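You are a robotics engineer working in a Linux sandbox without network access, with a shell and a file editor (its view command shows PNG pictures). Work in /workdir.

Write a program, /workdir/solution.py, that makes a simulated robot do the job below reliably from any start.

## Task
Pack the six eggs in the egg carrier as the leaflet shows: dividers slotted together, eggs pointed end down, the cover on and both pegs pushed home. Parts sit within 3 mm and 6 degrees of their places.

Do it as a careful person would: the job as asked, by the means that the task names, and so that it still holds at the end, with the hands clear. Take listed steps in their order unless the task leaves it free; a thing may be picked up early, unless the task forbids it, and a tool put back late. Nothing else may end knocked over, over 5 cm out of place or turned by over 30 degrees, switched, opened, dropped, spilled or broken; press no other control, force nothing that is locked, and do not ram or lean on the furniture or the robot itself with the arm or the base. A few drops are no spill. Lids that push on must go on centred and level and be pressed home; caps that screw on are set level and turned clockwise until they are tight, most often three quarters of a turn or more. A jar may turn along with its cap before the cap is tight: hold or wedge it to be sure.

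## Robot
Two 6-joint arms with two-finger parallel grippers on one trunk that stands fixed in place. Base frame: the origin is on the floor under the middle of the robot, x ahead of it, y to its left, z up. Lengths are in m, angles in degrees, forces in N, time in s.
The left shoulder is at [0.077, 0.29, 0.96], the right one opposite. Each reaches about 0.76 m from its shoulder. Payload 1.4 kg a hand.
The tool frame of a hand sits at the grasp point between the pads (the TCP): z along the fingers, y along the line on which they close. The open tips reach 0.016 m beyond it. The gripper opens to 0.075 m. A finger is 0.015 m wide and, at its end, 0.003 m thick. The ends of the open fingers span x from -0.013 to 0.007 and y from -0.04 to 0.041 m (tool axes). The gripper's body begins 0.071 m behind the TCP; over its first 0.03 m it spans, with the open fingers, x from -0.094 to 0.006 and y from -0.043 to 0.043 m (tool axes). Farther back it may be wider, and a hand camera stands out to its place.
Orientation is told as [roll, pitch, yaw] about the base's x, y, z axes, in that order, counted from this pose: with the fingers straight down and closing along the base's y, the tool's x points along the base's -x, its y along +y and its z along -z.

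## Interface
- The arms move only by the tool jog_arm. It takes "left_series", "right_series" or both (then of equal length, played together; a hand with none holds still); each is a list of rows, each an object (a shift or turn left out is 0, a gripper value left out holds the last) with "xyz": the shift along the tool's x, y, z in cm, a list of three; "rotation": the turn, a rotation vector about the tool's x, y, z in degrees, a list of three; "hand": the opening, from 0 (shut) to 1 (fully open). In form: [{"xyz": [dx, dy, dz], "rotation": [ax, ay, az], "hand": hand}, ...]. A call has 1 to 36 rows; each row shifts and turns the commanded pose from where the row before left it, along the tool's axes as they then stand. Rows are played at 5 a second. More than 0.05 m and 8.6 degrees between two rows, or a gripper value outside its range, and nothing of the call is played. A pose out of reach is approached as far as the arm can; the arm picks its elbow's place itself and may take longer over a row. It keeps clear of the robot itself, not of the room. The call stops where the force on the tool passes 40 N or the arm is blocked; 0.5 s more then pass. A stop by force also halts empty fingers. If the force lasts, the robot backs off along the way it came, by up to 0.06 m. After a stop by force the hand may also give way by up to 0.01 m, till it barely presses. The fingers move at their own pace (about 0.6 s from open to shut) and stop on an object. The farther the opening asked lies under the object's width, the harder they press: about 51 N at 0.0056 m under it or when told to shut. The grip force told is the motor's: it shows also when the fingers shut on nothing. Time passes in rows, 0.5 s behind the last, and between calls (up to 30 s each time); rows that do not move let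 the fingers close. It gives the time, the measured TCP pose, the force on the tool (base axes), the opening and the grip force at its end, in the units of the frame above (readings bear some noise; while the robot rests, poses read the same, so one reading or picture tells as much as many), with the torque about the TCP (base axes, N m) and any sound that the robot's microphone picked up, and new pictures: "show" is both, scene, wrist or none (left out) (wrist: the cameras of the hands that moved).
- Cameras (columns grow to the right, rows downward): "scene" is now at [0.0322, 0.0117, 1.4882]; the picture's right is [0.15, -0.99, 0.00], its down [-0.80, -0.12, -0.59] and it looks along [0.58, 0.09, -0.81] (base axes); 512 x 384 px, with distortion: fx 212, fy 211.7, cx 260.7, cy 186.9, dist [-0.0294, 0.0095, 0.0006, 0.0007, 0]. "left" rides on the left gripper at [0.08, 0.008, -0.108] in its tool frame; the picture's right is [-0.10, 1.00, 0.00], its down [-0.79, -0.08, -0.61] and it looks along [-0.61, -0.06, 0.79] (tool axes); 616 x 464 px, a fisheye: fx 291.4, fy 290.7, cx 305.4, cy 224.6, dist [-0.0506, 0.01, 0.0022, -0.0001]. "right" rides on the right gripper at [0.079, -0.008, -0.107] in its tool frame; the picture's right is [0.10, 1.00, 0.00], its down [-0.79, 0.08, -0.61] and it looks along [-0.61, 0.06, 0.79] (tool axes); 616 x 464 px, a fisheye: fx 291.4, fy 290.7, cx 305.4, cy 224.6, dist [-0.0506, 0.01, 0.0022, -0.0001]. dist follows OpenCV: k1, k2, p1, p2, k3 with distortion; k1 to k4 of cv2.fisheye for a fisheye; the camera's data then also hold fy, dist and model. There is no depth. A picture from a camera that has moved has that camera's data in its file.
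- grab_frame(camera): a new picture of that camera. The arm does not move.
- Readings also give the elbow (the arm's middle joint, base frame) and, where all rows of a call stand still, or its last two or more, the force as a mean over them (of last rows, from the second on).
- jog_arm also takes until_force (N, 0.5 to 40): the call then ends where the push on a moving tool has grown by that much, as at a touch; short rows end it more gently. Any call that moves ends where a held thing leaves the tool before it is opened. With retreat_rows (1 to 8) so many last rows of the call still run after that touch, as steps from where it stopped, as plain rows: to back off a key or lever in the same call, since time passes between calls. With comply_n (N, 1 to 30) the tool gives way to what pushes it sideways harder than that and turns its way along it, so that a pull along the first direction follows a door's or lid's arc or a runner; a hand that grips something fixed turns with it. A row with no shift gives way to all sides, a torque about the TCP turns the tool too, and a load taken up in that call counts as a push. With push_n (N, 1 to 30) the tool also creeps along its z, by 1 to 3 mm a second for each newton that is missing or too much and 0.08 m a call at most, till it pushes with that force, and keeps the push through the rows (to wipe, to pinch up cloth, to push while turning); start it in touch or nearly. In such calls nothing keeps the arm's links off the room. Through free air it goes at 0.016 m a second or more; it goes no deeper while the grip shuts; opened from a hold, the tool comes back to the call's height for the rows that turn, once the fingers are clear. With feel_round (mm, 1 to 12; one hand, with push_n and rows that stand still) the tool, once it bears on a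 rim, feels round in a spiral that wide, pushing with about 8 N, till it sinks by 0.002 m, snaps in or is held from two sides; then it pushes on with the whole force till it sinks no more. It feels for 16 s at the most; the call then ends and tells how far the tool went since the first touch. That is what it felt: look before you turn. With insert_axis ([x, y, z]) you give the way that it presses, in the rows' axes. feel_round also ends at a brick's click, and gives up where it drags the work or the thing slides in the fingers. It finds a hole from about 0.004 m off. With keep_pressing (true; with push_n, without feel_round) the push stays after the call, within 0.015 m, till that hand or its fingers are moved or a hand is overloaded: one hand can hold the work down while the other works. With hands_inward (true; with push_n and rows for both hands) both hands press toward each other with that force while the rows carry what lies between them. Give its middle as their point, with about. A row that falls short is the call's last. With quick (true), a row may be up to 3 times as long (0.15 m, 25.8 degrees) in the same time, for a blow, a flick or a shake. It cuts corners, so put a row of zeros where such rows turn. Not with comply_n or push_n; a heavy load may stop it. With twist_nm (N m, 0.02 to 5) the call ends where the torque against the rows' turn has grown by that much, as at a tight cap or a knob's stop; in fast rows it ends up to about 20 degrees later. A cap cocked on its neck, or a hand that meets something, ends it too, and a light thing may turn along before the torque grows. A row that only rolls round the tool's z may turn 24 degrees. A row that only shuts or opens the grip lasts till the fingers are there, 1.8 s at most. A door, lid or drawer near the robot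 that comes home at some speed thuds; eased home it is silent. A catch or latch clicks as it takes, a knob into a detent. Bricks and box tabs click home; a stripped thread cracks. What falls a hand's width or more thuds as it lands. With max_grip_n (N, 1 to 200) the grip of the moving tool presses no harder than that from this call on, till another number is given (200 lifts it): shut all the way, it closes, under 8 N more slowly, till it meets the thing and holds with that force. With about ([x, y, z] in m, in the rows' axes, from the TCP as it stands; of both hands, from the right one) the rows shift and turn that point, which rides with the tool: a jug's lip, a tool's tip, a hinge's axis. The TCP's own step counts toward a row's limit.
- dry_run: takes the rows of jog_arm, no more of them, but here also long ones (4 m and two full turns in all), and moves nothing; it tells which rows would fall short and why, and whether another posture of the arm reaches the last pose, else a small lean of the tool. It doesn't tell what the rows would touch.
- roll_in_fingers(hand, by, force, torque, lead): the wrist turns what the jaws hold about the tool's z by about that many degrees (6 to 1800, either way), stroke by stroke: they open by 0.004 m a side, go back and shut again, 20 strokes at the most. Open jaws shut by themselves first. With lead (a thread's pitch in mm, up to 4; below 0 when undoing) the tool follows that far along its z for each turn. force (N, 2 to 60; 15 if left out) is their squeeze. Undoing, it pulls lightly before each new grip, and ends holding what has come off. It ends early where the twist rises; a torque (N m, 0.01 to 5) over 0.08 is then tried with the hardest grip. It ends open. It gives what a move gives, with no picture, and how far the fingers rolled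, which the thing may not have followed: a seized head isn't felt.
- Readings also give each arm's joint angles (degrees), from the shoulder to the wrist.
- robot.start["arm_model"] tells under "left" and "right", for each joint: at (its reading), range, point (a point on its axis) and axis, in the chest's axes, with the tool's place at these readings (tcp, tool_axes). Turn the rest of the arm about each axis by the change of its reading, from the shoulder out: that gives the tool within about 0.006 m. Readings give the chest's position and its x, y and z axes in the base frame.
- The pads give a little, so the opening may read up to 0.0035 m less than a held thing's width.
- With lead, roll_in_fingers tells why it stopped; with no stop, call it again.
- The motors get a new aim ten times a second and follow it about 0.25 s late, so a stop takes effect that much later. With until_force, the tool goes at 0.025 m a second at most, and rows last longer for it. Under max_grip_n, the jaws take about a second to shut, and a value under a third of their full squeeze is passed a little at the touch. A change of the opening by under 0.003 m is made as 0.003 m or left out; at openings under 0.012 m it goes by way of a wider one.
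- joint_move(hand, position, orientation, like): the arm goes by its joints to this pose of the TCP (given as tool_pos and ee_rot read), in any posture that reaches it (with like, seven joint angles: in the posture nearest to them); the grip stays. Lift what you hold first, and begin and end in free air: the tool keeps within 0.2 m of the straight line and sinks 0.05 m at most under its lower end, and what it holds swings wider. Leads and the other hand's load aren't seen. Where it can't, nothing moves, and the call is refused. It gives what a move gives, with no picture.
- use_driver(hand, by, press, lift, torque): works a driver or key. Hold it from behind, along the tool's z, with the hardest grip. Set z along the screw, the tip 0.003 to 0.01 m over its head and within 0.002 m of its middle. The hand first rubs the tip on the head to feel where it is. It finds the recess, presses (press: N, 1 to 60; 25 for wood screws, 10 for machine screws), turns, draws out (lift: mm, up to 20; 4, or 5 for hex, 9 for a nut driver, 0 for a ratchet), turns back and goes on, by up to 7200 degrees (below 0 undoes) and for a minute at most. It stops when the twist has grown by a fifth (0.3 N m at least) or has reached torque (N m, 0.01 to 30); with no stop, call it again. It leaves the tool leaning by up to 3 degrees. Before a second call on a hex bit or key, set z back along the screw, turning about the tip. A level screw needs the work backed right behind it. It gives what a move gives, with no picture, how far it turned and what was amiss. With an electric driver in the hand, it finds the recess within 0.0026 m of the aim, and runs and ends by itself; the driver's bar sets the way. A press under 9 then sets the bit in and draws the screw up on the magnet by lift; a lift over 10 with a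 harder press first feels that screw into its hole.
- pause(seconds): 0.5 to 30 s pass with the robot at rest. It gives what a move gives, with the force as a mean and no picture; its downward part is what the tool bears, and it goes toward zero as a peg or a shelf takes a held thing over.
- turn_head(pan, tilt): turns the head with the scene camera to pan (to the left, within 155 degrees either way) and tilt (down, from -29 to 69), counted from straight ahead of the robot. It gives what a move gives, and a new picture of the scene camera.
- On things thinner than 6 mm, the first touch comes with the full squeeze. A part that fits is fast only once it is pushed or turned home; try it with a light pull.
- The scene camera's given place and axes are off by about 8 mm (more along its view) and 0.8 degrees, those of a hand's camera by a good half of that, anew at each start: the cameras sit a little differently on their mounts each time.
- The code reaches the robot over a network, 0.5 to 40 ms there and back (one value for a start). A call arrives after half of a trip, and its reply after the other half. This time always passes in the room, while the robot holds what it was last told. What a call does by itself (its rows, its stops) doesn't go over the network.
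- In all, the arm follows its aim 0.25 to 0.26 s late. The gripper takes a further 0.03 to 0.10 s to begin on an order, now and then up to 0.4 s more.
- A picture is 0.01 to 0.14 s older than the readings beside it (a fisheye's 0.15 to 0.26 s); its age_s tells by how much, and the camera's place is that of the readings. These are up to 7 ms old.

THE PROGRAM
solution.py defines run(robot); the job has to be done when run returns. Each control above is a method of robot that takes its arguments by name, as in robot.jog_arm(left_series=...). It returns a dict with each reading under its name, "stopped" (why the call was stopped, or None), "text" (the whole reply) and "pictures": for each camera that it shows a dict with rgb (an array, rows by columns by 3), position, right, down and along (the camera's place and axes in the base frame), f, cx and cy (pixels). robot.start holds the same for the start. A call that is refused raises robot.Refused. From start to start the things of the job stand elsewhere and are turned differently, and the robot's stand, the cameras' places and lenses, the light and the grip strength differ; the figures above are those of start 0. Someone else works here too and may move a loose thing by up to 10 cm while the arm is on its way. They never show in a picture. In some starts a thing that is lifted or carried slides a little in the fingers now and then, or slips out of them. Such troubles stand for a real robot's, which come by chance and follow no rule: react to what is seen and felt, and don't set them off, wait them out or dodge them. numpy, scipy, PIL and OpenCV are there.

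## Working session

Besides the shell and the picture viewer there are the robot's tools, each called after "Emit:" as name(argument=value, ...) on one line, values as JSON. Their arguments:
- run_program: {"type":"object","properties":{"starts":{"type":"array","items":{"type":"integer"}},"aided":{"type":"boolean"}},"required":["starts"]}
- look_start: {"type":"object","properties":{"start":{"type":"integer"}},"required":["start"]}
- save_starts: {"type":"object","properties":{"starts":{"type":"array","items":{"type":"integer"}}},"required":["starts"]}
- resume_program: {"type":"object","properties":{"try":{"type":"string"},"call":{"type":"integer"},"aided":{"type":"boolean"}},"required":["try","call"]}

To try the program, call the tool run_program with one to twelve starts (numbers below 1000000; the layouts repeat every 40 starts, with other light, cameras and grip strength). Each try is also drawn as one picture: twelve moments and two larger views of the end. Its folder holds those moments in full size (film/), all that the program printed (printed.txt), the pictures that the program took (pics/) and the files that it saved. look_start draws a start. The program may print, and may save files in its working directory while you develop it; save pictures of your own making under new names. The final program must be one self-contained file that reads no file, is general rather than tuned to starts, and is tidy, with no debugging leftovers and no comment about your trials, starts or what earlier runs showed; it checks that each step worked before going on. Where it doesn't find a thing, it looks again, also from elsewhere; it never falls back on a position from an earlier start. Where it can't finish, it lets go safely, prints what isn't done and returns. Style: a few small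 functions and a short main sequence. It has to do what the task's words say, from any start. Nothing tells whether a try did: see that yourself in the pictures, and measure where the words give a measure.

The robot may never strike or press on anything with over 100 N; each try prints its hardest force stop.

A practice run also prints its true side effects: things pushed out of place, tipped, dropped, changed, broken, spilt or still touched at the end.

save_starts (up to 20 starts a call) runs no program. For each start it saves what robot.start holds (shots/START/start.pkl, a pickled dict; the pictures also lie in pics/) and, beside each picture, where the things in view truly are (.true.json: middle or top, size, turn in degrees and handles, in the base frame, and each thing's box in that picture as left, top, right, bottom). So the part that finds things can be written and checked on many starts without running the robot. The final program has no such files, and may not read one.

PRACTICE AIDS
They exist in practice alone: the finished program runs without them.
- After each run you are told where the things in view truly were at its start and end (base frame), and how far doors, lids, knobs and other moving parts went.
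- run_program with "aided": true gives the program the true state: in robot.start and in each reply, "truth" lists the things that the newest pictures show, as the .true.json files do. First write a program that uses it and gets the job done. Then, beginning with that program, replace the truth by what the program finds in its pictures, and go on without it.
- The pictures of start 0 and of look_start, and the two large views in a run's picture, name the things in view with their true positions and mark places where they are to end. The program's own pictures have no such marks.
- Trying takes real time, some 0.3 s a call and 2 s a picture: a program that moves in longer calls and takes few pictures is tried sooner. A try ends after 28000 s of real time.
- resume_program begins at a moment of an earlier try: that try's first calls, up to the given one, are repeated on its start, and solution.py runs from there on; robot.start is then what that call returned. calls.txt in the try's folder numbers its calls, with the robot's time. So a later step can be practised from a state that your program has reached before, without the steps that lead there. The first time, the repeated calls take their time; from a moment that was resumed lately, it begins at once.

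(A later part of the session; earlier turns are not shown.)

```bash
cd /workdir && cat src/90_main.py src/80_steps.py
```

```text
# ---------------------------------------------------------------- the job

STEPS = [("finding the parts", survey), ("bringing the carrier near", bring_carrier),
         *[(f"divider {n} of 3", fit_divider) for n in (1, 2, 3)], *[(f"egg {n} of 6", pack_egg) for n in range(1, 7)],
         ("standing the eggs upright", straighten_eggs), ("the cover", fit_cover),
         *[(f"peg {n} of 2", fit_peg) for n in (1, 2)], ("checking the pegs", check_pegs)]


def clear_hands(cell):
    """Lifts the hands off whatever they touch. Returns the thing that one of them has lost or let go, if any."""
    lost = None
    for arm in cell.arms:
        if arm.has_dropped() or (arm.held and arm.held is cell.carrier):
            lost = arm.held
            withdraw(arm, arm.span + 12)
            fall(lost)
        elif arm.pose[2, 3] < TABLE + 130:
            arm.relax()
            arm.slide(raised(arm.pose, 40.0), step=7, tries=0)
    return lost


def fall(thing):
    """Supposes that a thing has fallen straight down, or back into its place if that is near."""
    place = Thing(thing.name, thing.shape, thing.origin[1], thing.origin[0])
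    near = norm((place.middle - thing.middle)[:2]) < 25
    thing.bearer, thing.local = thing.origin if near else (None, level(thing.pose))


def recover(cell, trouble):
    """Finds out anew where things are. A thing that has been held through several setbacks is set down."""
    lost = clear_hands(cell) or (trouble.thing if isinstance(trouble, Lost) else None)
    for arm in cell.arms:
        if arm.held and cell.setbacks % 3 == 0:
            put_back(cell, arm)
    if lost and lost.bearer not in cell.arms:
        refind(cell, lost)
    if lost and lost is cell.carrier:
        bring_carrier(cell)


def complete(cell, step):
    """Does a step; after trouble it looks again and takes the step up from where things then are."""
    trouble = None
    for cell.setbacks in range(8):
        try:
            if trouble:
                recover(cell, trouble)
            return step(cell)
        except (Failed, cell.robot.Refused) as new:
            trouble = new
    raise Failed(trouble)


def finish(cell):
    """Sets down whatever is still held and takes the hands away."""
    clear_hands(cell)
    for arm in sorted(cell.arms, key=lambda arm: arm.held is None):
        if arm.held:
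            put_back(cell, arm)
        cell.park(arm)


def run(robot):
    cell, left = Cell(robot), list(STEPS)
    try:
        while left:
            complete(cell, left[0][1])
            left.pop(0)
    except Failed as trouble:
        print(f"Not done: {', '.join(name for name, _ in left)} ({trouble}).")
    try:
        complete(cell, finish)
    except Failed as trouble:
        print(f"The hands are not clear ({trouble}).")


# ---------------------------------------------------------------- the steps of the job

def drag_plans(cell):
    """Ways for the carrier (as poses, with a cost) to a free place between the tray and the cover, lying crosswise."""
    carrier, (tray_x, tray_y, _) = cell.carrier, cell.tray.middle
    start = np.r_[carrier.pose[:2, 3], heading(carrier.pose)]
    outline = carrier.shape.points[carrier.shape.points[:, 2] < 45][::6] + (0, 0, 5)
    ticks, plans = np.linspace(0, 1, 25)[:, None], []
    for dx, dy, yaw in product((0, 25), (0, 25, 50), (-115, -90, -65, 65, 90, 115)):
        way = np.array([max(tray_x - 35, 330) + dx, max(tray_y + 240, 0) + dy, yaw]) - start
        way[2] = (way[2] + 180) % 360 - 180
        for pace in ((1, 1, 1), (0.5, 0.5, 2.5), (2, 0.4, 2), (0.4, 2, 2), (2, 2, 0.5))[:5 * (abs(way[2]) < 110)]:
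            poses = flat(*(start + way * ticks ** np.array(pace)).T)
            gaps = cell.distance(apply(poses, outline), [carrier, *cell.riders(carrier)]).min(1)
            cost = 60 / max(gaps[3:].min() - 4, 0.01) + (dx + dy) / 15 + abs(abs(yaw) - 90) / 8 + abs(way[2]) / 60
            plans.append((cost + 0.2 * (pace != (1, 1, 1)), poses))
    return sorted(plans, key=lambda plan: plan[0])[:12]


def plan_drag(cell):
    """The best arm, grasp of a post, the post's width in that grasp and way for the carrier."""
    best = (1000, None)
    for (cost, poses), arm, end, yaw in product(drag_plans(cell), cell.free_arms(), (98, -98), range(0, 360, 90)):
        for pitch in (0, 15, 28, 40):
            grasp, width = grips((end, 0, 92), aimed(yaw, pitch)), 10 if yaw % 180 else 28
            total = cost + pitch / 20 + arm.strain(np.r_[poses, shift(z=55.0) @ poses[[0, -1]]] @ grasp).max()
            if total < best[0]:
                best = total, (arm, grasp, width, poses)
    if best[1] is None:
        raise Failed("the carrier cannot be brought within reach")
    return best[1]


def bring_carrier(cell):
    """Slides the carrier by a post to where both hands reach all of it."""
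    arm, grasp, width, poses = plan_drag(cell)
    if norm(between(poses[0], poses[-1]) * (1, 1, 1, 0, 0, 2)) < 30:
        return
    take(cell, arm, cell.carrier, grasp, (width - 4, width + 2), 40, width + 26)
    height = shift(z=cell.carrier.pose[2, 3] - TABLE)
    for pose in poses[2::2]:
        arm.slide(height @ pose @ inv(cell.carrier.local), step=12, tries=0, most=20)
    withdraw(arm, width + 26)
    cell.carrier.pose = level(cell.carrier.pose)
    see(cell, *cell.look(arm), cell.carrier, 16)


def either_way(seat):
    return seat @ turn("z", np.array([0.0, 180.0]))


def plan_divider(cell, divider, seat):
    """The tool's way out of the rack (relative to the divider there), the divider's pose in the hand, and its seat.

    Far dividers are only reached with the hand rolled. One that cannot lean that far jams in its slot,
    so it is swung up about the rack's edge till its overhanging corner prises it out against the table.
    """
    arm, asides = cell.left, (0,) if divider.shape is LONG else (14, -14)
    yaw, pitch, roll, aside = options((0, 180), (0, 10, 20), range(-26, 27), asides)
    lean, hinge = np.clip(roll, -SLOT_PLAY, SLOT_PLAY), shift(-44.4 * np.sign(aside))
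    swing, held = -39 * np.sign(aside) * (roll != lean), grips((aside, 0, 21), aimed(0, pitch, roll - lean))
    ways = np.array([turn("z", yaw) @ turn("x", lean) @ shift(z=lift) @ hinge @ turn("y", swing * i / 12) @ inv(hinge) @ held
                     for i, lift in [(i, 0) for i in range(13)] + [(12, lift) for lift in range(4, 37, 4)]])
    upright = turn("z", yaw) @ grips((aside, 0, 21), aimed(0, pitch))
    costs = arm.strain(divider.pose @ ways).max(0) + cell.cost(arm, divider.pose @ ways[12], 3, [divider])
    costs = costs + 1.5 * np.abs(roll) + np.abs(swing) / 5 + pitch / 5 + [
        cell.cost(arm, cell.carrier.pose @ flip @ upright, 14, [divider], 60) for flip in either_way(seat)]
    flip, best = np.unravel_index(costs.argmin(), costs.shape)
    return cheapest([(costs.min(), ways[:, best], inv(upright[best]), either_way(seat)[flip])], divider)


def draw_divider(cell, arm, divider, way, in_hand):
    """Takes a divider out of the rack. The fingers come down nearly shut, so that they cannot catch the rails."""
    approach(cell, arm, divider, shift(z=5.0) @ way[0], 22)
    arm.open(8)
    arm.slide(divider.pose @ way[0], step=3, tries=3)
    way = divider.pose @ way
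    grab(arm, divider, inv(divider.pose) @ way[0], (0.8, 5.8), 12)
    divider.local = in_hand
    arm.play(shift(*arm.pose[:3, 3] - way[0, :3, 3]) @ way)
    if arm.has_dropped(40):
        raise Lost(divider)


def fit_divider(cell):
    """Takes the next divider from the rack and slots it into the carrier."""
    slot, divider = next((slot, divider) for slot, divider in enumerate(cell.dividers) if not divider.seated)
    arm, (way, in_hand, seat) = cell.left, plan_divider(cell, divider, DIVIDER_SEATS[slot])
    if not arm.held:
        draw_divider(cell, arm, divider, way, in_hand)
    if divider.shape is LONG:
        across = np.sign(np.sin(2 * np.radians(heading(cell.carrier.pose) - bearing(cell.right, cell.carrier.middle))))
        way = [shift(z=z) @ turn("z", across * swing) for z, swing in ((45, 35), (29, 15), (29, 0), (-1.5, 0))]
    else:
        way = [shift(x, 0, z) @ turn("y", tilt)
               for x, z, tilt in ((-2.5, 36, 6), (-2.5, 25.5, 6), (0.7, 25.5, 6), (0.5, 17, 0), (0, -1.5, 0))]
    put(cell, arm, seat, way, 14, cell.right, (0.6, 0.8, 0))
    approve(cell, cell.right, divider, seat)


def egg_opening(cell, egg):
    return 51 if egg.bearer is cell.carrier else 60


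def plan_egg(cell, arm, egg, cup):
    plans, seats, opening = [], cup @ turn("z", np.arange(0, 360, 7.5)), egg_opening(cell, egg)
    yaw = bearing(arm, egg.middle) - heading(egg.pose) + np.arange(-90, 91, 7.5)
    for pitch in (12, 22, 30, 37, 43):
        grasps = grips((0, 0, 31), aimed(yaw, pitch)) @ shift(-1.5, 0, -3.0)
        costs = picking_cost(cell, arm, egg, grasps, opening)
        plans.append(choose(cell, arm, egg, grasps[[costs.argmin()]], seats, (opening, 49), pitch / 15))
    return min(plans, key=lambda plan: plan[0])


def pack_egg(cell):
    """Stands an egg in the farthest empty cup as it stood before, pointed end down."""
    cup = max(cell.vacant("egg", EGG_SEATS), key=lambda cup: norm((cell.carrier.pose @ cup)[:3, 3] - cell.right.root))
    loose = [egg for egg in cell.loose("egg") if egg.bearer] or cell.loose("egg")
    eggs = {arm: min(loose, key=lambda egg: norm(egg.middle - arm.root) + norm(egg.middle - cell.carrier.middle))
            for arm in [arm for arm in cell.arms if arm.held] or cell.arms}
    arm, grasp, seat = cheapest([plan_egg(cell, arm, egg, cup) for arm, egg in eggs.items()], loose[0])
    egg, way = eggs[arm], shift(z=np.array([42, 12, 0.0]))
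    if not arm.held:
        take(cell, arm, egg, grasp, (38, 46), 12, egg_opening(cell, egg))
        arm.slide(shift(z=20.0) @ arm.pose, step=7, tries=0)
    put(cell, arm, seat, way, 51)
    approve(cell, arm, egg, seat)


def leaning_eggs(cell):
    """The eggs that lean in their cups, each with its pose there, as both cameras see them from straight above."""
    carrier, views, leaning = cell.carrier, [], []
    for arm, turned in ((cell.right, 60), (cell.left, -60)):
        cell.park(cell.other(arm))
        cell.watch(arm, carrier.middle, bearing(arm, carrier.middle) + turned, 90, 210)
        view, before = *cell.look(arm), carrier.pose
        see(cell, view, carrier, 16)
        fit([view], {carrier: (carrier.pose, CARRIER_DOUBT)}, cell.things)
        for earlier in views:
            earlier.pose = carrier.pose @ inv(before) @ earlier.pose
        views.append(view)
    for egg in cell.all("egg"):
        twin = egg.copy()
        for _ in range(2):
            fit(views, {twin: (egg.pose @ shift(z=EGG_PIVOT), np.array([0.1, 0.1, 0.1, 8, 8, 0.01]))}, cell.things)
        if max(view.agreement(twin, cell.things) for view in views) < 0.35:
            egg.seated = False
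            raise Lost(egg)
        if (inv(carrier.pose) @ twin.pose)[2, 2] < np.cos(np.radians(4.2)):
            leaning.append((egg, inv(carrier.pose) @ twin.pose))
    return leaning


def straighten_eggs(cell):
    """Takes up each egg that leans, and stands it upright."""
    while cell.loose("egg"):
        pack_egg(cell)
    for _ in range(4):
        leaning = leaning_eggs(cell)
        if not leaning:
            return
        for egg, pose in leaning:
            egg.seated, egg.local = False, pose
            pack_egg(cell)


def plan_cover(cell):
    yaw, pitch = options((0, 180), (0, 10, 20, -10))
    grasps, seats = grips((0, 0, 46), aimed(yaw, pitch)), either_way(COVER_SEAT)
    return cheapest([choose(cell, cell.left, cell.cover, grasps, seats, (40, 35), np.abs(pitch) / 10)], cell.cover)


def fit_cover(cell):
    """Lowers the cover over the posts."""
    arm, grasp, seat = plan_cover(cell)
    if not arm.held:
        take(cell, arm, cell.cover, grasp, (12, 18), 45, 40)
        arm.slide(shift(z=25.0) @ arm.pose, tries=0)
    put(cell, arm, seat, shift(z=np.array([66, 40, 33, 22, -1.0])), 35, cell.right, (1.3, 0, 0))
    approve(cell, cell.right, cell.cover, seat)
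    cell.carrier.shape = COVERED
    cell.things = [thing for thing in cell.things if thing.bearer is not cell.carrier]


def peg_grasps(askew, pitches):
    """Grasps of a peg's head, across it or lengthwise above the shank, and a penalty for each."""
    side, askew, pitch = options((0, 90, 180, 270), askew, pitches)
    lengthwise = side % 180 > 0
    height = 3.5 + 5.5 * lengthwise + 10 * np.sin(np.radians(pitch)) + 7.6 * np.cos(np.radians(pitch))
    grasps = grips((-17 + lengthwise, 0, height), aimed(side + askew, pitch))
    return grasps, 2 * lengthwise + np.abs(askew) / 4 + (pitch / 20) ** 2


def plan_entry(cell, peg, entry):
    grasps, penalty = peg_grasps((0,), (0, 12, 22))
    arms = [peg.bearer] if peg.bearer in cell.arms else cell.arms
    return min((choose(cell, arm, peg, grasps, entry[None], (34, 24), penalty) for arm in arms), key=lambda plan: plan[0])


def plan_relay(cell, peg, entry):
    """A way to lay the peg on the cover such that one of the hands can put it in from there."""
    x, y, yaw = options((-50, 50), (-42, 42), range(0, 360, 30))
    seats = shift(x, y, 78.0) @ turn("z", yaw)
    grasps, penalty = peg_grasps((0, -14, 14, -28, 28), (0, 12, 22, 32, 42, 51))
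    later = np.array([[plan_entry(cell, peg.copy(cell.carrier.pose @ seat @ inv(peg.pose)), entry)[0]] for seat in seats])
    arms = [peg.bearer] if peg.bearer in cell.arms else cell.arms
    return min((choose(cell, arm, peg, grasps, seats, (38, 26), penalty + later) for arm in arms), key=lambda plan: plan[0])


def enter_peg(cell, peg, entry):
    """Puts a peg's tip through a post. One that lies awkwardly is first laid on the cover and taken anew."""
    for relay in (True, False)[int(plan_entry(cell, peg, entry)[0] < 20):]:
        plan = plan_relay if relay else plan_entry
        arm, grasp, seat = cheapest([plan(cell, peg, entry)], peg)
        if not arm.held:
            take(cell, arm, peg, grasp, (10, 20), 25, 36)
            arm.slide(raised(arm.pose, 25.0), step=7, tries=0)
            arm, _, seat = cheapest([plan(cell, peg, entry)], peg)
        way = [(0, 14), (0, 0.5)] if relay else [(-24, 12), (-22, 0.5), (-10, 0.3), (0, 0)]
        put(cell, arm, seat, [shift(x, 0, z) for x, z in way], arm.width + 8, None, (0, 0.7, 0.3))


def plan_pinch(cell, peg, home):
    yaw, pitch = options((90, 270), (0, 10, 20, 30))
    height = 14 + 10 * np.sin(np.radians(pitch)) + 7.6 * np.cos(np.radians(pitch))
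    pinches = home @ grips((-15, 0, height), aimed(yaw, pitch))
    costs = np.array([cell.cost(arm, cell.carrier.pose @ pinches, 74, [peg], 45) + pitch / 10 for arm in cell.arms])
    arm, best = np.unravel_index(costs.argmin(), costs.shape)
    return cheapest([(costs.min(), cell.arms[arm], pinches[best])], peg)


def push_peg_home(cell, peg, home):
    """Squeezes the peg's head against its post, so that the carrier is not pushed about."""
    arm, pinch = plan_pinch(cell, peg, home)
    for _ in range(3):
        approach(cell, arm, cell.carrier, pinch, 75)
        arm.shut(60)
        span = arm.width
        withdraw(arm, span + 20)
        if 24 < span < 29.5:
            peg.local = home
            inspect(cell, arm, peg, None, 8)
            return approve(cell, arm, peg, home)
        pinch = shift(z=2.0 if span > 24 else -2.0) @ pinch
    raise Lost(peg)


def fit_peg(cell):
    """Puts the next peg into the post that suits it best, and pushes it home."""
    peg = min(cell.loose("peg"), key=lambda peg: (peg.bearer is None, norm(peg.middle - cell.right.root)))
    seats = cell.vacant("peg", PEG_SEATS)
    begun = [seat for seat in seats if norm(between(cell.carrier.pose @ seat @ shift(-9.0), peg.pose) * (1, 1, 1, 0.5, 0.5, 0.5)) < 14]
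    seat = begun[0] if begun else min(seats, key=lambda seat: plan_entry(cell, peg, seat @ shift(-15.0))[0])
    if peg.bearer in cell.arms or not begun:
        enter_peg(cell, peg, seat @ shift(-15.0))
    push_peg_home(cell, peg, seat)


def check_pegs(cell):
    """Looks at both pegs once more, and pushes home one that has crept out."""
    while cell.loose("peg"):
        fit_peg(cell)
    for peg in cell.all("peg"):
        arm, seat = min(cell.arms, key=lambda arm: norm(peg.middle - arm.root)), peg.local
        cell.park(cell.other(arm))
        cell.watch(arm, cell.carrier.middle + (peg.middle - cell.carrier.middle) / 2, None, 80, 230)
        peg.seated = False
        inspect(cell, arm, peg, None, 12)
        if sits(peg, seat, arm):
            peg.seated, peg.local = True, seat
        else:
            fit_peg(cell)
```

```bash
cd /workdir && cat src/70_handling.py src/50_cell.py
```

```text
# ---------------------------------------------------------------- picking and putting

PAD = np.array([-2.0, 0.0, 8.0])
CARRIER_DOUBT, COVER_PLAY = np.array([(2, 2, 2, 0.5, 0.5, 1), (1, 1, 0.05, 0.02, 0.02, 0.4)])


class Lost(Failed):
    """A thing is not where it was believed to be."""

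    def __init__(self, thing):
        super().__init__(f"the {thing.name} is not where it was")
        self.thing = thing.original


def grips(point, orientations):
    """Tool poses that put the middle of the pads on a point."""
    return shift(*point) @ orientations @ shift(*-PAD)


def shallow(thing, eye):
    """Whether a small thing is seen so flatly that its place on the ground cannot be told."""
    return thing.shape.radius < 30 and (eye - thing.middle)[2] < 0.47 * norm(eye - thing.middle)


def see(cell, view, thing, reach, least=0.5):
    """Updates a thing's pose from a view. What a hand holds can only slide and turn between the pads."""
    start, middle, small = thing.pose, thing.middle, thing.shape.radius < 30
    if isinstance(thing.bearer, Arm):
        plane = thing.bearer.pose @ shift(*PAD) @ turn("x", 90.0)
        score = locate(view, thing, reach, 0 if small else 1.5 * reach, cell.things, (0.4, 0.4), plane)
        if thing.shape is PEG and score < 0.7:
            twin = thing.copy()
            turned = locate(view, twin, reach, 25, cell.things, (0.4, 0.4), plane)
            score, thing.pose = (turned, twin.pose) if turned > score + 0.1 else (score, thing.pose)
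    elif shallow(thing, view.eye):
        score = locate(view, thing, reach, 0, cell.things, frame=shift(*middle - view.eye) @ view.pose)
    else:
        slack = max(reach / 4 * small, 1.5), 0.4
        score = locate(view, thing, reach, 30 * reach / thing.shape.radius, cell.things, slack)
    if score < least:
        thing.pose = start
        raise Lost(thing)
    if small:
        doubt_distance(cell, view, thing, middle, score)


def doubt_distance(cell, view, thing, before, score):
    """One picture tells a small thing's distance badly, so a large change of that is kept only if it fits better."""
    found, moved, ray = thing.pose, thing.middle - before, (thing.middle - view.eye) / norm(thing.middle - view.eye)
    most = 0.7 + 2 * norm(np.cross(moved, ray))
    thing.pose = shift(*ray * (np.clip(moved @ ray, -most, most) - moved @ ray)) @ found
    if view.agreement(thing, cell.things) < score - 0.15:
        thing.pose = found


def hidden(blocker, thing, pose, eye):
    """How much of a thing at a pose lies behind the blocker."""
    sights = apply(pose @ shift(*thing.shape.middle), corners((-10, -10, -10), (10, 10, 20), (2, 2, 2)))
    return blocker.hides(sights, eye).mean()


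def picking_cost(cell, arm, thing, grasps, opening):
    """What each grasp costs. The hand should not reach far past the thing, where the leaflet leans."""
    tools = thing.pose @ grasps
    x, _, z = np.moveaxis(apply(tools, np.concatenate(fingers(opening) + HOUSINGS)[::3]), -1, 0)
    beyond = (x - 0.45 * (z - TABLE)).max(-1) - max(thing.middle[0] + 30, cell.tray.middle[0] + 150)
    unseen = np.array([hidden(cell.deck, thing, thing.pose, eye) for eye in (tools @ arm.mount)[:, :3, 3]])
    return cell.cost(arm, tools, opening, [thing.original], 40) + np.maximum(beyond, 0) / 3 + 40 * unseen


def choose(cell, arm, thing, grasps, seats, openings, penalty=0.0):
    """The cheapest grasp and seat in the carrier for a thing, after their cost. Both are relative poses.

    The penalty may depend on the seat (rows) and the grasp (columns).
    """
    if arm.held:
        grasps, costs = inv(thing.local)[None], np.zeros((len(seats), 1))
    else:
        costs = np.zeros((len(seats), 1)) + picking_cost(cell, arm, thing, grasps, openings[0]) + penalty
    able = costs < costs.min() + 25
    tools = cell.carrier.pose @ seats[:, None] @ grasps
    costs[able] += cell.cost(arm, tools[able], openings[1], [thing.original], 50)
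    for i, j in zip(*np.nonzero(able & (costs < costs[able].min() + 5))):
        costs[i, j] += 5 * hidden(cell.carrier, thing, cell.carrier.pose @ seats[i], (tools[i, j] @ arm.mount)[:3, 3])
    seat, grasp = np.unravel_index(np.where(able, costs, np.inf).argmin(), costs.shape)
    return costs[seat, grasp], arm, grasps[grasp], seats[seat]


def cheapest(plans, thing):
    cost, *plan = min(plans, key=lambda plan: plan[0])
    if cost >= 1000:
        raise Failed(f"the {thing.name} or its place is out of reach")
    return plan


def approach(cell, arm, thing, grasp, opening):
    """Brings the open fingers round a thing, guided by the hand's camera."""
    landmark = thing.bearer if thing.name == "divider" and thing.bearer else thing
    cell.park(cell.other(arm))
    if shallow(thing, (thing.pose @ grasp @ arm.mount)[:3, 3]):
        cell.watch(arm, thing.middle, None, 55, 210)
        see(cell, *cell.look(arm), thing, 22)
    cell.travel(arm, raised(thing.pose @ grasp, 50.0), opening)
    see(cell, *cell.look(arm), landmark, 22, 0.4)
    if arm.strain(thing.pose @ grasp) > 30:
        raise Failed(f"the {thing.name} is farther off than it seemed")
    for lift in (22.0, 0.0, 0.0, 0.0):
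        arm.slide(raised(thing.pose @ grasp, lift), within=0.6 + lift / 20)
        see(cell, *cell.look(arm), landmark, 6, 0.35)
        miss = norm((inv(thing.pose @ grasp) @ arm.pose)[:3, 3] * (0.5, 1, 0.5))
        if miss < 0.9:
            break
    if miss > 3:
        raise Failed(f"the fingers do not get round the {thing.name}")


def grab(arm, thing, grasp, widths, force):
    """Closes the fingers on a thing that is between them; they have to end up between the two widths apart."""
    opening = arm.width
    arm.relax()
    arm.shut(force)
    if not widths[0] < arm.width < widths[1]:
        withdraw(arm, max(opening, 16))
        raise Lost(thing)
    thing.origin = thing.bearer, thing.local
    arm.hold(thing)
    thing.local = shift(y=-apply(thing.local @ grasp, PAD[None])[0, 1]) @ thing.local
    thing.local = squared(thing.local) if thing.shape is not EGG else thing.local


def take(cell, arm, thing, grasp, widths, force, opening):
    approach(cell, arm, thing, grasp, opening)
    grab(arm, thing, grasp, widths, force)


def squared(local):
    """A flat-sided thing's pose in the hand once the pads have turned it parallel to them."""
    axes = np.concatenate([local[:3, :3].T, -local[:3, :3].T])
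    axis = axes[axes[:, 1].argmax()]
    twist = Rotation.align_vectors([(0, 1, 0)], [axis])[0].as_rotvec(degrees=True)
    return shift(*PAD) @ to_pose(np.r_[0, 0, 0, twist]) @ shift(*-PAD) @ local


def withdraw(arm, opening, bearer=None, lift=45.0):
    """Lets go and lifts the hand clear."""
    arm.relax()
    arm.open(opening, bearer)
    arm.slide(shift(z=lift) @ arm.pose, step=7, tries=0)


def put_back(cell, arm):
    """Sets the held thing down where it was taken from; a divider goes into the rack's nearest slot."""
    thing = arm.held
    bearer, place = (cell.rack, RACK_SLOTS[0][1]) if thing.name == "divider" else thing.origin
    goal = Thing(thing.name, thing.shape, place, bearer).pose @ inv(thing.local)
    cell.park(cell.other(arm))
    cell.travel(arm, shift(z=45.0) @ goal)
    arm.slide(goal, step=4, most=6)
    withdraw(arm, arm.width + 9)
    thing.bearer, thing.local = bearer, place


def find_posts(cell, view):
    """Refines the covered carrier's pose by its posts, which have some play in the cover's slots."""
    fit([view], {cell.carrier: (cell.carrier.pose, CARRIER_DOUBT)}, cell.things)
    posts = Thing("posts", CARRIER, cell.carrier.pose)
    fit([view], {posts: (posts.pose, COVER_PLAY)}, cell.things)
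    cell.carrier.pose = posts.pose


def inspect(cell, arm, thing, observer, reach):
    """Sees where the carrier stands and how a thing sits; the observer's camera adds a view from the side."""
    carrier, views = cell.carrier, cell.look(*filter(None, (arm, observer)))
    first, second = (thing, carrier) if thing.shape is COVER else (carrier, thing)
    see(cell, views[0], first, reach, 0.4)
    if carrier.shape is COVERED:
        find_posts(cell, views[0])
    freedom = {thing: (thing.pose, np.full(6, reach / 16 if observer else 0.2))}
    if carrier.shape is CARRIER:
        freedom = {carrier: (carrier.pose, CARRIER_DOUBT), **freedom}
    if observer:
        twin = first.copy()
        locate(views[1], twin, 10, 2, cell.things, (2.5, 0.7))
        views[1].pose = first.pose @ inv(twin.pose) @ views[1].pose
        freedom[views[1]] = carrier.pose, np.repeat([2, 0.5], 3)
    if len(views[-1].outline(second, cell.things)[0]) > 30:
        if reach > 5 or views[-1].agreement(second, cell.things) < 0.4:
            see(cell, views[-1], second, reach, 0.3)
    fit(views, freedom, cell.things)


def follow(cell, arm, goals, observer):
    """Takes the held thing through goals that are relative to the carrier. Backs out if it is blocked."""
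    thing, passed = arm.held, []

    def tool_for(goal):
        return cell.carrier.pose @ goal @ inv(thing.local)

    try:
        for goal in goals:
            arm.slide(tool_for(goal), step=4, within=0.6, most=8)
            inspect(cell, arm, thing, observer, 5)
            error = between(arm.pose, tool_for(goal))
            if max(norm(error[:3]), norm(error[3:])) > 4:
                break
            passed.append(goal)
    finally:
        if len(passed) < len(goals):
            arm.relax()
            for goal in passed[::-1] or goals[:1]:
                arm.slide(tool_for(goal), tries=0)
    return len(passed) == len(goals)


def put(cell, arm, seat, way, opening, observer=None, doubt=(0.0, 0.0, 0.0)):
    """Seats the held thing. The seat is relative to the carrier, and the way to it is a list of offsets from the seat.

    If the thing is blocked, the way is tried again a little to either side, by steps of the doubt.
    """
    thing = arm.held
    cell.park(cell.other(arm))
    cell.travel(arm, shift(z=15.0) @ cell.carrier.pose @ seat @ way[0] @ inv(thing.local))
    if observer:
        cell.watch(observer, thing.middle - (0, 0, 30), None, 35, 250)
    for side in (0, 1, -1, 2, -2):
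        inspect(cell, arm, thing, observer, 16)
        if follow(cell, arm, seat @ shift(*side * np.array(doubt)) @ np.array(way), observer):
            withdraw(arm, opening, cell.carrier)
            return inspect(cell, arm, thing, observer, 8)
    raise Failed(f"the {thing.name} does not go into its place")


def sits(thing, seat, arm):
    """Whether a thing is in its seat as far as the arm's camera can tell, that is, across its line of sight."""
    centre = shift(*thing.shape.middle)
    error = to_step(inv(seat @ centre) @ thing.local @ centre)
    error *= (thing.name != "divider", 1, 1, 1, 1, thing.shape is not EGG)
    ray = (inv(thing.pose @ centre) @ arm.pose @ arm.mount)[:3, 3]
    error /= 2 if thing.shape is EGG else 1
    return norm(np.cross(error[:3], ray / norm(ray))) < 2.8 and norm(error[:3]) < 7 and norm(error[3:]) < 5


def approve(cell, arm, thing, seat):
    """Marks a thing as done if the arm's camera has seen it in its seat, or does so from another side."""
    for turned in (-40, 40, None):
        if sits(thing, seat, arm):
            thing.seated, thing.local = True, seat
            return
        if turned is None:
            raise Failed(f"the {thing.name} does not sit right")
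        cell.park(cell.other(arm))
        cell.watch(arm, thing.middle, bearing(arm, thing.middle) + turned, 55, 220)
        inspect(cell, arm, thing, None, 8)


# ---------------------------------------------------------------- looking and planning

def options(*ranges):
    """Every combination of the ranges' values, as one array for each range."""
    return np.array(list(product(*ranges)), float).T


def level(pose, height=0.0):
    """The pose set level at a height over the table, with its place and heading kept."""
    return flat(pose[0, 3], pose[1, 3], heading(pose), height)


def raised(tools, lift):
    """Tool poses drawn back, half upward and half along the fingers."""
    return shift(z=lift / 2) @ tools @ shift(z=-lift / 2)


def bearing(arm, point):
    x, y = np.asarray(point)[:2] - arm.root[:2]
    return np.degrees(np.arctan2(y, x))


def evenly(root, nodes, step):
    """Tool poses along nodes given as joint angles, in rows of at most about that step that start and end gently."""
    fine = np.concatenate([np.linspace(a, b, 12, endpoint=False) for a, b in zip(nodes, nodes[1:])] + [nodes[-1:]])
    tools = forward(root, fine)
    ways = between(tools[:-1], tools[1:])
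    length = np.r_[0, np.cumsum(np.maximum(norm(ways[:, :3], axis=1) / step, norm(ways[:, 3:], axis=1) / 6.5) + 1e-9)]
    ticks = np.linspace(0, 1, int(1.25 * length[-1]) + 3)
    eased = length[-1] * (ticks - 0.1 * np.sin(2 * np.pi * ticks))
    return forward(root, np.stack([np.interp(eased, length, column) for column in fine.T], 1))


class Cell:
    """The two arms and all that is known to stand on the table."""

    def __init__(self, robot):
        self.robot, self.deck = robot, Thing("deck", DECK, np.eye(4))
        self.things, self.carrier, self.wall = [self.deck], None, -450.0
        self.setbacks, self.random = 0, np.random.default_rng(0)
        self.arms = self.left, self.right = Arm(robot, "left"), Arm(robot, "right")

    def other(self, arm):
        return self.right if arm is self.left else self.left

    def all(self, name):
        return [thing for thing in self.things if thing.name == name]

    def free_arms(self):
        return [arm for arm in self.arms if not arm.held]

    def riders(self, bearer):
        return [thing for thing in self.things if thing.bearer is bearer]

    def loose(self, name):
        return [thing for thing in self.all(name) if not thing.seated]

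    def vacant(self, name, seats):
        """The seats that none of the things of that name has taken yet."""
        taken = [thing.local[:3, 3] for thing in self.all(name) if thing.seated]
        return [seat for seat in seats if all(norm(seat[:3, 3] - place) > 20 for place in taken)]

    def look(self, *arms):
        """A picture from each of these arms, taken at rest."""
        reply = self.robot.pause(seconds=0.5)
        for arm in self.arms:
            arm.read(reply)
        return [View(arm, self.robot.grab_frame(camera=arm.side)["pictures"][arm.side], self.other(arm)) for arm in arms]

    def distance(self, points, ignore=()):
        """How far each point is from the nearest thing, up to 40 mm."""
        gaps = np.full(points.shape[:-1], 40.0)
        for thing in self.things:
            if thing not in ignore:
                near = norm(points - thing.middle, axis=-1) < thing.shape.radius + 70
                gaps[near] = np.minimum(gaps[near], thing.distance(points[near]))
        return gaps

    def gap(self, arm, tools, width, ignore=(), load=False):
        """The clearance of the hand (and of its load) at each tool pose, up to 40 mm. An ignored arm is at rest."""
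        if len(tools) > 200:
            return np.concatenate([self.gap(arm, some, width, ignore, load) for some in np.array_split(tools, 4)])
        parts, other = fingers(width) + HOUSINGS, self.other(arm)
        if load and arm.held:
            parts.append(apply(arm.held.local, arm.held.shape.points[::len(arm.held.shape.points) // 60]))
        points, held = apply(tools, np.concatenate(parts)), [hand.held for hand in self.arms if hand in (arm, *ignore)]
        gaps = np.minimum(points[..., 2] - TABLE, self.distance(points, [*ignore, *held])).min(-1)
        (mine, radii), (theirs, _) = arm.spheres(tools), other.spheres(other.rest if other in ignore else other.pose)
        trunk = np.maximum(mine[:, :7, 0] - 70, np.abs(mine[:, :7, 1]) - 400) - radii[:7]
        apart = norm(mine[:, :, None] - theirs, axis=-1) - radii[:, None] - radii
        return np.min([gaps, trunk.min(1), apart.min((1, 2)), (mine[..., 1] - radii - self.wall).min(1)], 0)

    def cost(self, arm, tools, width, ignore=(), rise=0.0):
        """How awkward and how cramped each tool pose is, together with the way to it from that much higher.

        After setbacks chance has a share in it, so that a step is not tried in the same way again.
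        """
        costs = np.maximum(arm.strain(tools), arm.strain(raised(tools, rise)))
        able = costs < 1000
        if able.any():
            gaps = [self.gap(arm, raised(tools[able], up), width, [*ignore, self.other(arm)]) for up in (0, 25, 50)]
            costs[able] += 12 / np.maximum(np.min(gaps, 0) - 0.5, 0.01)
        return costs + 3 * max(self.setbacks - 1, 0) * self.random.random(costs.shape)

    def travel(self, arm, goal, opening=None):
        """Takes the tool to the goal by the lowest way that is clear; a long way leads over the tallest part."""
        start, best = arm.pose, None
        width = max(arm.width, opening or 0)
        for height in (0, 130, 170, 210, 250)[int(norm(between(start, goal)[:2]) > 100):]:
            ends = [[shift(z=up) @ pose for up in np.linspace(0, max(TABLE + height - pose[2, 3], 0), 4)]
                    for pose in (start, goal)]
            nodes = np.clip(inverse(arm.root, np.array(ends[0] + ends[1][::-1]))[0] - arm.offsets, *LIMITS)
            tools = evenly(arm.root, nodes + arm.offsets, 26 if arm.held else 36)
            gaps = self.gap(arm, tools, width, load=True)
            away = np.minimum(*(norm(tools[:, :2, 3] - pose[:2, 3], axis=1) for pose in (start, goal)))
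            margin = (gaps - np.minimum(0.5 * away + min(gaps[0], gaps[-1], 20) - 2, 25)).min()
            if best is None or margin > best[0]:
                best = margin, tools
            if margin >= 0:
                break
        if best[0] < -20:
            raise Failed(f"no clear way for the {arm.side} arm")
        arm.lead = np.zeros(6)
        arm.play(best[1][1:], opening)

    def park(self, arm):
        if norm(between(arm.pose, arm.rest)) > 30:
            self.travel(arm, arm.rest)

    def watch(self, arm, target, azimuth=None, elevation=65, distance=270):
        """Aims a hand's camera at a point, from as near the wished direction and distance as it can."""
        azimuth = bearing(arm, target) if azimuth is None else azimuth
        yaw, up, far = options(azimuth + np.arange(-90, 91, 15), range(25, 91, 8), distance + np.arange(-30, 121, 30))
        tools = shift(*target) @ aimed(yaw, 90 - up) @ shift(z=-far) @ turn("y", 15.0) @ shift(*-arm.mount[:3, 3])
        costs = arm.strain(tools) + 200 / np.maximum(self.gap(arm, tools, 75) - 15, 0.01)
        costs += ((yaw - azimuth) / 25) ** 2 + ((up - elevation) / 12) ** 2 + ((far - distance) / 50) ** 2
        if costs.min() >= 1000:
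            raise Failed(f"the {arm.side} camera cannot be aimed there")
        self.travel(arm, tools[costs.argmin()], None if arm.held else 75)
```

```bash
cd /workdir && cat src/40_arm.py src/60_survey.py
```

```text
# ---------------------------------------------------------------- arms

def corners(low, high, counts):
    return np.array(list(product(*(np.linspace(a, b, n) for a, b, n in zip(low, high, counts)))))


# The gripper's body, the wrist behind it and the camera, in the tool frame.
HOUSINGS = [corners((-94, -43, -101), (6, 43, -71), (5, 5, 2)), corners((-80, -36, -230), (-8, 36, -110), (2, 2, 4)),
            corners((58, -22, -126), (95, 22, -92), (3, 3, 3))]
LIMITS = np.array([(-140, -85, 6, -86, -80, -114), (140, 115, 172, 86, 80, 114)], float)


class Arm:
    """One arm. Its motors' readings plus the offsets, counted from its root, give the tool's true pose."""

    def __init__(self, robot, side):
        self.robot, self.side, g = robot, side, 1 if side == "left" else -1
        self.root = self.nominal = np.array([60.0, 300.0 * g, 960.0])
        self.rest = shift(260, 420 if side == "left" else -320, TABLE + 250) @ aimed(0, 10)
        self.offsets, self.lead, self.white = np.zeros(6), np.zeros(6), None
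        self.held, self.span, self.force = None, 0.0, 0.0
        self.mount = shift(80, 7.9 * g, -107.4)
        self.mount[:3, :3] = Rotation.from_matrix(
            [[-0.0976 * g, -0.7871, -0.6091], [0.9952, -0.0772 * g, -0.0598 * g], [0, -0.612, 0.7908]]).as_matrix()
        self.read(robot.start)
        self.command = forward(self.nominal, self.joints)

    def read(self, reply):
        pose = shift(*np.array(reply[self.side + "_tool_pos"]) * 1000)
        pose[:3, :3] = Rotation.from_euler("xyz", reply[self.side + "_ee_rot"], degrees=True).as_matrix()
        self.joints = inverse(self.nominal, pose @ DOWN)[0]
        self.width = reply[self.side + "_width"] * 1000

    def tool_at(self, joints):
        return forward(self.root, joints + self.offsets)

    @property
    def pose(self):
        return self.tool_at(self.joints)

    def jog(self, rows, **options):
        for first in range(0, len(rows), 36):
            reply = self.robot.jog_arm(**{self.side + "_series": rows[first:first + 36]}, **options)
            self.read(reply)
            if reply["stopped"] or any("out of reach" in reading for reading in reply):
                self.command, self.lead = forward(self.nominal, self.joints), np.zeros(6)
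                raise Failed(f"the {self.side} arm was stopped: {reply['stopped'] or 'it can go no farther'}")

    def play(self, tools, opening=None):
        """Takes the tool through the poses, one to a row; the opening is in mm."""
        rows = []
        for joints in inverse(self.root, np.array([nudged(tool, self.lead) for tool in tools]))[0]:
            aim = forward(self.nominal, np.clip(joints - self.offsets, *LIMITS))
            way = between(self.command, aim)
            count = int(max(norm(way[:3]) / 45, norm(way[3:]) / 8)) + 1
            for _ in range(count):
                step = to_step(inv(self.command) @ nudged(self.command, way / count))
                self.command = nudged(self.command, way / count)
                rows.append({"xyz": (step[:3] / 10).tolist(), "rotation": step[3:].tolist()})
        if opening is not None:
            rows[0]["hand"] = opening / 75
        self.jog(rows)

    def slide(self, goal, step=5.0, within=0.8, tries=6, most=12.0):
        """Moves the tool straight to the goal, leading the soft joints by their error. Returns what is left of the way."""
        start, limit = self.pose, np.repeat([most, most / 6], 3)
        way = between(start, goal)
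        count = int(max(norm(way[:3]), 2 * norm(way[3:])) / step) + 1
        for i in range(1, count + tries + 1):
            aim = nudged(start, way * min(i / count, 1))
            self.play([aim])
            error = between(self.pose, aim)
            if i >= count and norm(error * (1, 1, 0.7, 1, 1, 0.7)) < within:
                break
            self.lead = np.clip(self.lead + 0.65 * error, -limit, limit)
        return norm(error[:3])

    def relax(self):
        """Stops pressing on whatever the tool touches."""
        self.lead = np.zeros(6)
        self.play([self.pose])

    def open(self, opening, bearer=None):
        """Opens the fingers; what they held stays with the bearer."""
        if self.held:
            self.held.ride(bearer)
        self.held = None
        self.jog([{"hand": opening / 75}, {}])

    def shut(self, force):
        self.force = force
        self.jog([{"hand": 0.0}, {}, {}, {}], max_grip_n=force)

    def hold(self, thing):
        self.held, self.span = thing, self.width
        thing.ride(self)

    def has_dropped(self, force=None):
        """Shuts the fingers again on what they should hold, and tells whether they are empty."""
        if self.held:
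            self.shut(force or self.force)
        return self.held is not None and self.width < 0.4 * self.span

    def strain(self, tools):
        """What it costs to take up each tool pose; 1000 or more if it is out of reach."""
        joints, spare = inverse(self.root, tools)
        room = np.minimum(joints - self.offsets - LIMITS[0], LIMITS[1] - joints + self.offsets).min(-1)
        return 45 / np.maximum(spare - 4, 0.01) + 12 / np.maximum(room, 0.01)

    def spheres(self, tools):
        """Centres and radii of spheres that enclose the hand and the forearm."""
        elbow, wrist, _ = (link[..., None, :3, 3] for link in links(self.root, inverse(self.root, tools)[0]))
        forearm = elbow + (wrist - elbow) * np.array([0, 0.35, 0.7, 1])[:, None]
        hand = apply(tools, np.array([(-4, 0, 0), (-15, 25, -50), (-15, -25, -50), (-55, 0, -80), (-44, 0, -165),
                                      (75, 0, -115), (15, 0, -110)], float))
        return np.concatenate([hand, forearm], -2), np.array([32, 40, 40, 58, 55, 36, 35, 55, 50, 50, 55])


# ---------------------------------------------------------------- finding the parts

# Where the cameras go to see the whole table: x, y, height, yaw and pitch of the tool, and the opening.
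LOOKOUTS = {
    "left": [(290, 420, 260, 0, 12, 75), (370, 400, 250, 0, 30, 20), (400, 160, 260, -10, 32, 45),
             (290, 130, 260, -10, 12, 20)],
    "right": [(280, -130, 260, 0, 10, 75), (400, -110, 260, 5, 34, 20), (400, -310, 250, 0, 34, 45),
              (290, -320, 260, 0, 12, 20)],
}


def scan(cell, arm, turned=0.0):
    """Pictures of an arm's half of the table."""
    cell.park(cell.other(arm))
    views = []
    for x, y, height, yaw, pitch, opening in LOOKOUTS[arm.side]:
        cell.travel(arm, flat(x, y, 0, height) @ aimed(yaw + turned, pitch), None if arm.held else opening)
        views += cell.look(arm)
    return views


def best_views(views, thing):
    return sorted(views, key=lambda view: -view.share(thing) ** 3 / norm(thing.middle - view.eye))


def confirm(views, thing, others, reach, slack):
    """Seeks a thing round its pose in the views that show it best; returns how well the best two agree."""
    guess, best = thing.pose, (0.0, thing.pose)
    for first in best_views(views, thing)[:2]:
        thing.pose = guess
        score, pose = locate(first, thing, reach, 180, others, slack), thing.pose
        if score > 0.5:
            seconds = [view for view in best_views(views, thing) if view is not first][:2]
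            again = [locate(view, thing.copy(), 4 * slack[0], 8, others, slack) for view in seconds]
            best = max(best, ((score + max(again)) / 2, pose), key=lambda option: option[0])
        if best[0] > 0.8:
            break
    thing.pose = best[1]
    return best[0]


def discover(views, name, shape, count, others=(), slack=(3.0, 0.8)):
    """Up to so many things of a shape that the views show, and that are not among the others."""
    found, size = [], min(1.3 * shape.radius, 130)
    for x, y in spots(views, shape, size)[:2 * count + 5]:
        thing = Thing(name, shape, flat(x, y))
        if any(other.shape is not TRAY and other.distance(thing.middle[None])[0] < 3 for other in others):
            continue
        if any(other.shape is TRAY and other.distance(apply(thing.pose, np.zeros((1, 3))))[0] < 1 for other in others):
            thing.pose = shift(z=EGG_SEAT) @ thing.pose
        found.append((confirm(views, thing, others, 0.6 * size, slack), thing))
        chosen = []
        for score, thing in sorted(found, key=lambda option: -option[0]):
            if score > 0.62 and all(other.distance(thing.middle[None])[0] > 3 for _, other in chosen):
                chosen.append((score, thing))
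        if sum(score > 0.8 for score, _ in chosen) >= count:
            break
    return [thing for _, thing in chosen[:count]] if found else []


def calibrate(cell, views, reach, slack):
    """Finds both arms' joint offsets from pictures of the large things; returns whether that went well."""
    sightings, things = [], [thing for thing in cell.things if 50 < thing.shape.radius < 200]
    for view, thing in product(views, things):
        trial = thing.copy()
        if view.share(trial) > 0.6 and norm(trial.middle - view.eye) < 700:
            if locate(view, trial, reach, reach / 4, cell.things, slack) > 0.75:
                sightings.append((view, thing, inv(view.pose) @ trial.pose))
    if len({view.arm for view, _, _ in sightings}) < 2:
        return False
    misfits = fit_offsets([cell.left, cell.right], things, sightings)
    for view in views:
        view.refresh()
    return np.percentile(misfits, 70) < 4


def find(cell, views, name, shape, count, slack=(3.0, 0.8)):
    """Adds so many things of a shape to the cell; takes more pictures from other angles while some are missing."""
    for turned in (-30, 30, None):
        cell.things += discover(views, name, shape, count - len(cell.all(name)), cell.things, slack)
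        if len(cell.all(name)) == count:
            return cell.all(name)[0]
        if turned is None:
            raise Failed(f"{len(cell.all(name))} of {count} found: {name}")
        views += scan(cell, cell.left, turned) + scan(cell, cell.right, turned)


def survey(cell):
    """Calibrates the cameras and the arms, and finds every part."""
    views = []
    for arm in cell.arms:
        own = scan(cell, arm)
        arm.white = measure_table_colour(own)
        fit_mount(arm, own)
        views += own
    for view in views:
        view.refresh()
    cell.carrier = find(cell, views, "carrier", CARRIER, 1, (10, 3))
    for arm in cell.arms[::-1]:
        cell.park(cell.other(arm))
        for azimuth in (-70, 70):
            cell.watch(arm, cell.carrier.middle, bearing(arm, cell.carrier.middle) + azimuth, 80)
            views += cell.look(arm)
    calibrate(cell, views, 50, (10, 3))
    cell.cover = find(cell, views, "cover", COVER, 1)
    cell.tray = find(cell, views, "tray", TRAY, 1)
    cell.rack = find(cell, views, "rack", FULL_RACK, 1)
    if not calibrate(cell, views, 16, (5, 1.5)):
        raise Failed("the pictures do not agree with the arms' readings")
    cell.rack.shape, cell.wall = RACK, cell.tray.middle[1] - TRAY_TO_WALL
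    cell.dividers = [Thing("divider", shape, place, cell.rack) for shape, place in RACK_SLOTS]
    cell.things += cell.dividers
    find(cell, views, "egg", EGG, 6)
    find(cell, views, "peg", PEG, 2)


def look_round(cell, place):
    """Two pictures of a place from the nearer hand that is free."""
    arm = min(cell.free_arms(), key=lambda arm: norm(place - arm.root))
    cell.park(cell.other(arm))
    views = []
    for azimuth in (-30, 30):
        cell.watch(arm, place, bearing(arm, place) + azimuth, 65, 330)
        views += cell.look(arm)
    return views


def is_gone(cell, views, thing):
    """Whether the views show a thing's place clearly, and the thing is not there."""
    views = [view for view in views if norm(thing.middle - view.eye) < 480 and view.share(thing) > 0.9
             and len(view.outline(thing, cell.things)[0]) > 0.8 * len(view.outline(thing)[0])]
    return bool(views) and all(locate(view, thing.copy(), 12, 8, cell.things, (3, 0.8)) < 0.5 for view in views)


def refind(cell, lost):
    """Seeks a thing that is not where it was, and all else that turns out to be gone: first nearby, then all over."""
    views = look_round(cell, lost.middle)
    if lost.bearer and not is_gone(cell, views, lost):
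        return
    missing = [lost] + [thing for thing in cell.things[1:] if thing is not lost and thing.bearer is None
                        and is_gone(cell, views, thing)]
    for turned in (0, 30, None):
        for thing in sorted(missing, key=lambda thing: -thing.shape.radius):
            others = [other for other in cell.things if other not in missing and other.bearer not in missing]
            for found in discover(views, thing.name, thing.shape, 1, others):
                flipped = thing.shape.symmetry == 180 and found.pose[:3, 0] @ thing.pose[:3, 0] < 0
                thing.bearer, thing.local = None, found.pose @ turn("z", 180.0 * flipped)
                missing.remove(thing)
        if lost not in missing:
            return
        if turned is None:
            raise Failed(f"the {lost.name} cannot be found")
        views += [view for arm in cell.arms for view in scan(cell, arm, turned)]
```

Emit:
run_program(starts=[10,5], aided=true)

```text
start 10: the program ran to its end; ended at 1356 s after 1466 calls; force stops 0; side effects: none; picture: runs/035_start10/film.png
truly, at the start (base frame, m): egg carrier middle [0.525, 0.041, 0.791], turned 130.0 degrees; long divider middle [0.51, 0.34, 0.76], turned -90.0 degrees; short divider middle [0.56, 0.34, 0.76], turned -90.0 degrees; short divider middle [0.61, 0.34, 0.76], turned -90.0 degrees; brown egg middle [0.347, -0.175, 0.774], turned -90.0 degrees; brown egg middle [0.422, -0.175, 0.774], turned -90.0 degrees; brown egg middle [0.347, -0.25, 0.774], turned -90.0 degrees; brown egg middle [0.422, -0.25, 0.774], turned -90.0 degrees; brown egg middle [0.347, -0.325, 0.774], turned -90.0 degrees; brown egg middle [0.422, -0.325, 0.774], turned -90.0 degrees; carrier cover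 middle [0.367, 0.352, 0.768], turned 77.0 degrees; locking peg middle [0.52, -0.166, 0.75], turned -39.0 degrees; locking peg middle [0.611, -0.208, 0.75], turned -103.0 degrees
truly, at the end (base frame, m): egg carrier middle [0.354, 0.005, 0.791], turned 91.0 degrees; carrier cover middle [0.353, 0.005, 0.812], turned -89.0 degrees; locking peg middle [0.358, -0.092, 0.828], turned -89.0 degrees; locking peg middle [0.351, 0.101, 0.828], turned 91.0 degrees
923 leaning [5.9]
cpu 80

start 5: the program ran to its end; ended at 1812 s after 2063 calls; force stops 0; side effects: none; picture: runs/035_start5/film.png
truly, at the start (base frame, m): egg carrier middle [0.494, 0.03, 0.791], turned 169.0 degrees; long divider middle [0.56, 0.34, 0.76], turned -90.0 degrees; short divider middle [0.61, 0.34, 0.76], turned -90.0 degrees; short divider middle [0.66, 0.34, 0.76], turned -90.0 degrees; brown egg middle [0.397, -0.175, 0.774], turned -90.0 degrees; brown egg middle [0.472, -0.175, 0.774], turned -90.0 degrees; brown egg middle [0.397, -0.25, 0.774], turned -90.0 degrees; brown egg middle [0.472, -0.25, 0.774], turned -90.0 degrees; brown egg middle [0.56, -0.407, 0.768], turned 106.0 degrees; brown egg middle [0.472, -0.325, 0.774], turned -90.0 degrees; carrier cover middle [0.443, 0.294, 0.768], turned -93.0 degrees; locking peg middle [0.543, -0.101, 0.75], turned 73.0 degrees; locking peg middle [0.588, -0.234, 0.75], turned -88.0 degrees
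truly, at the end (base frame, m): egg carrier middle [0.407, -0.001, 0.791], turned 90.0 degrees; carrier cover middle [0.406, -0.001, 0.812], turned 90.0 degrees; locking peg middle [0.407, -0.097, 0.828], turned -90.0 degrees; locking peg middle [0.407, 0.095, 0.828], turned 91.0 degrees
741 egg 1 of 6 / put : the egg does not go into its place
968 egg 1 of 6 / put : the egg does not go into its place
cpu 102
```

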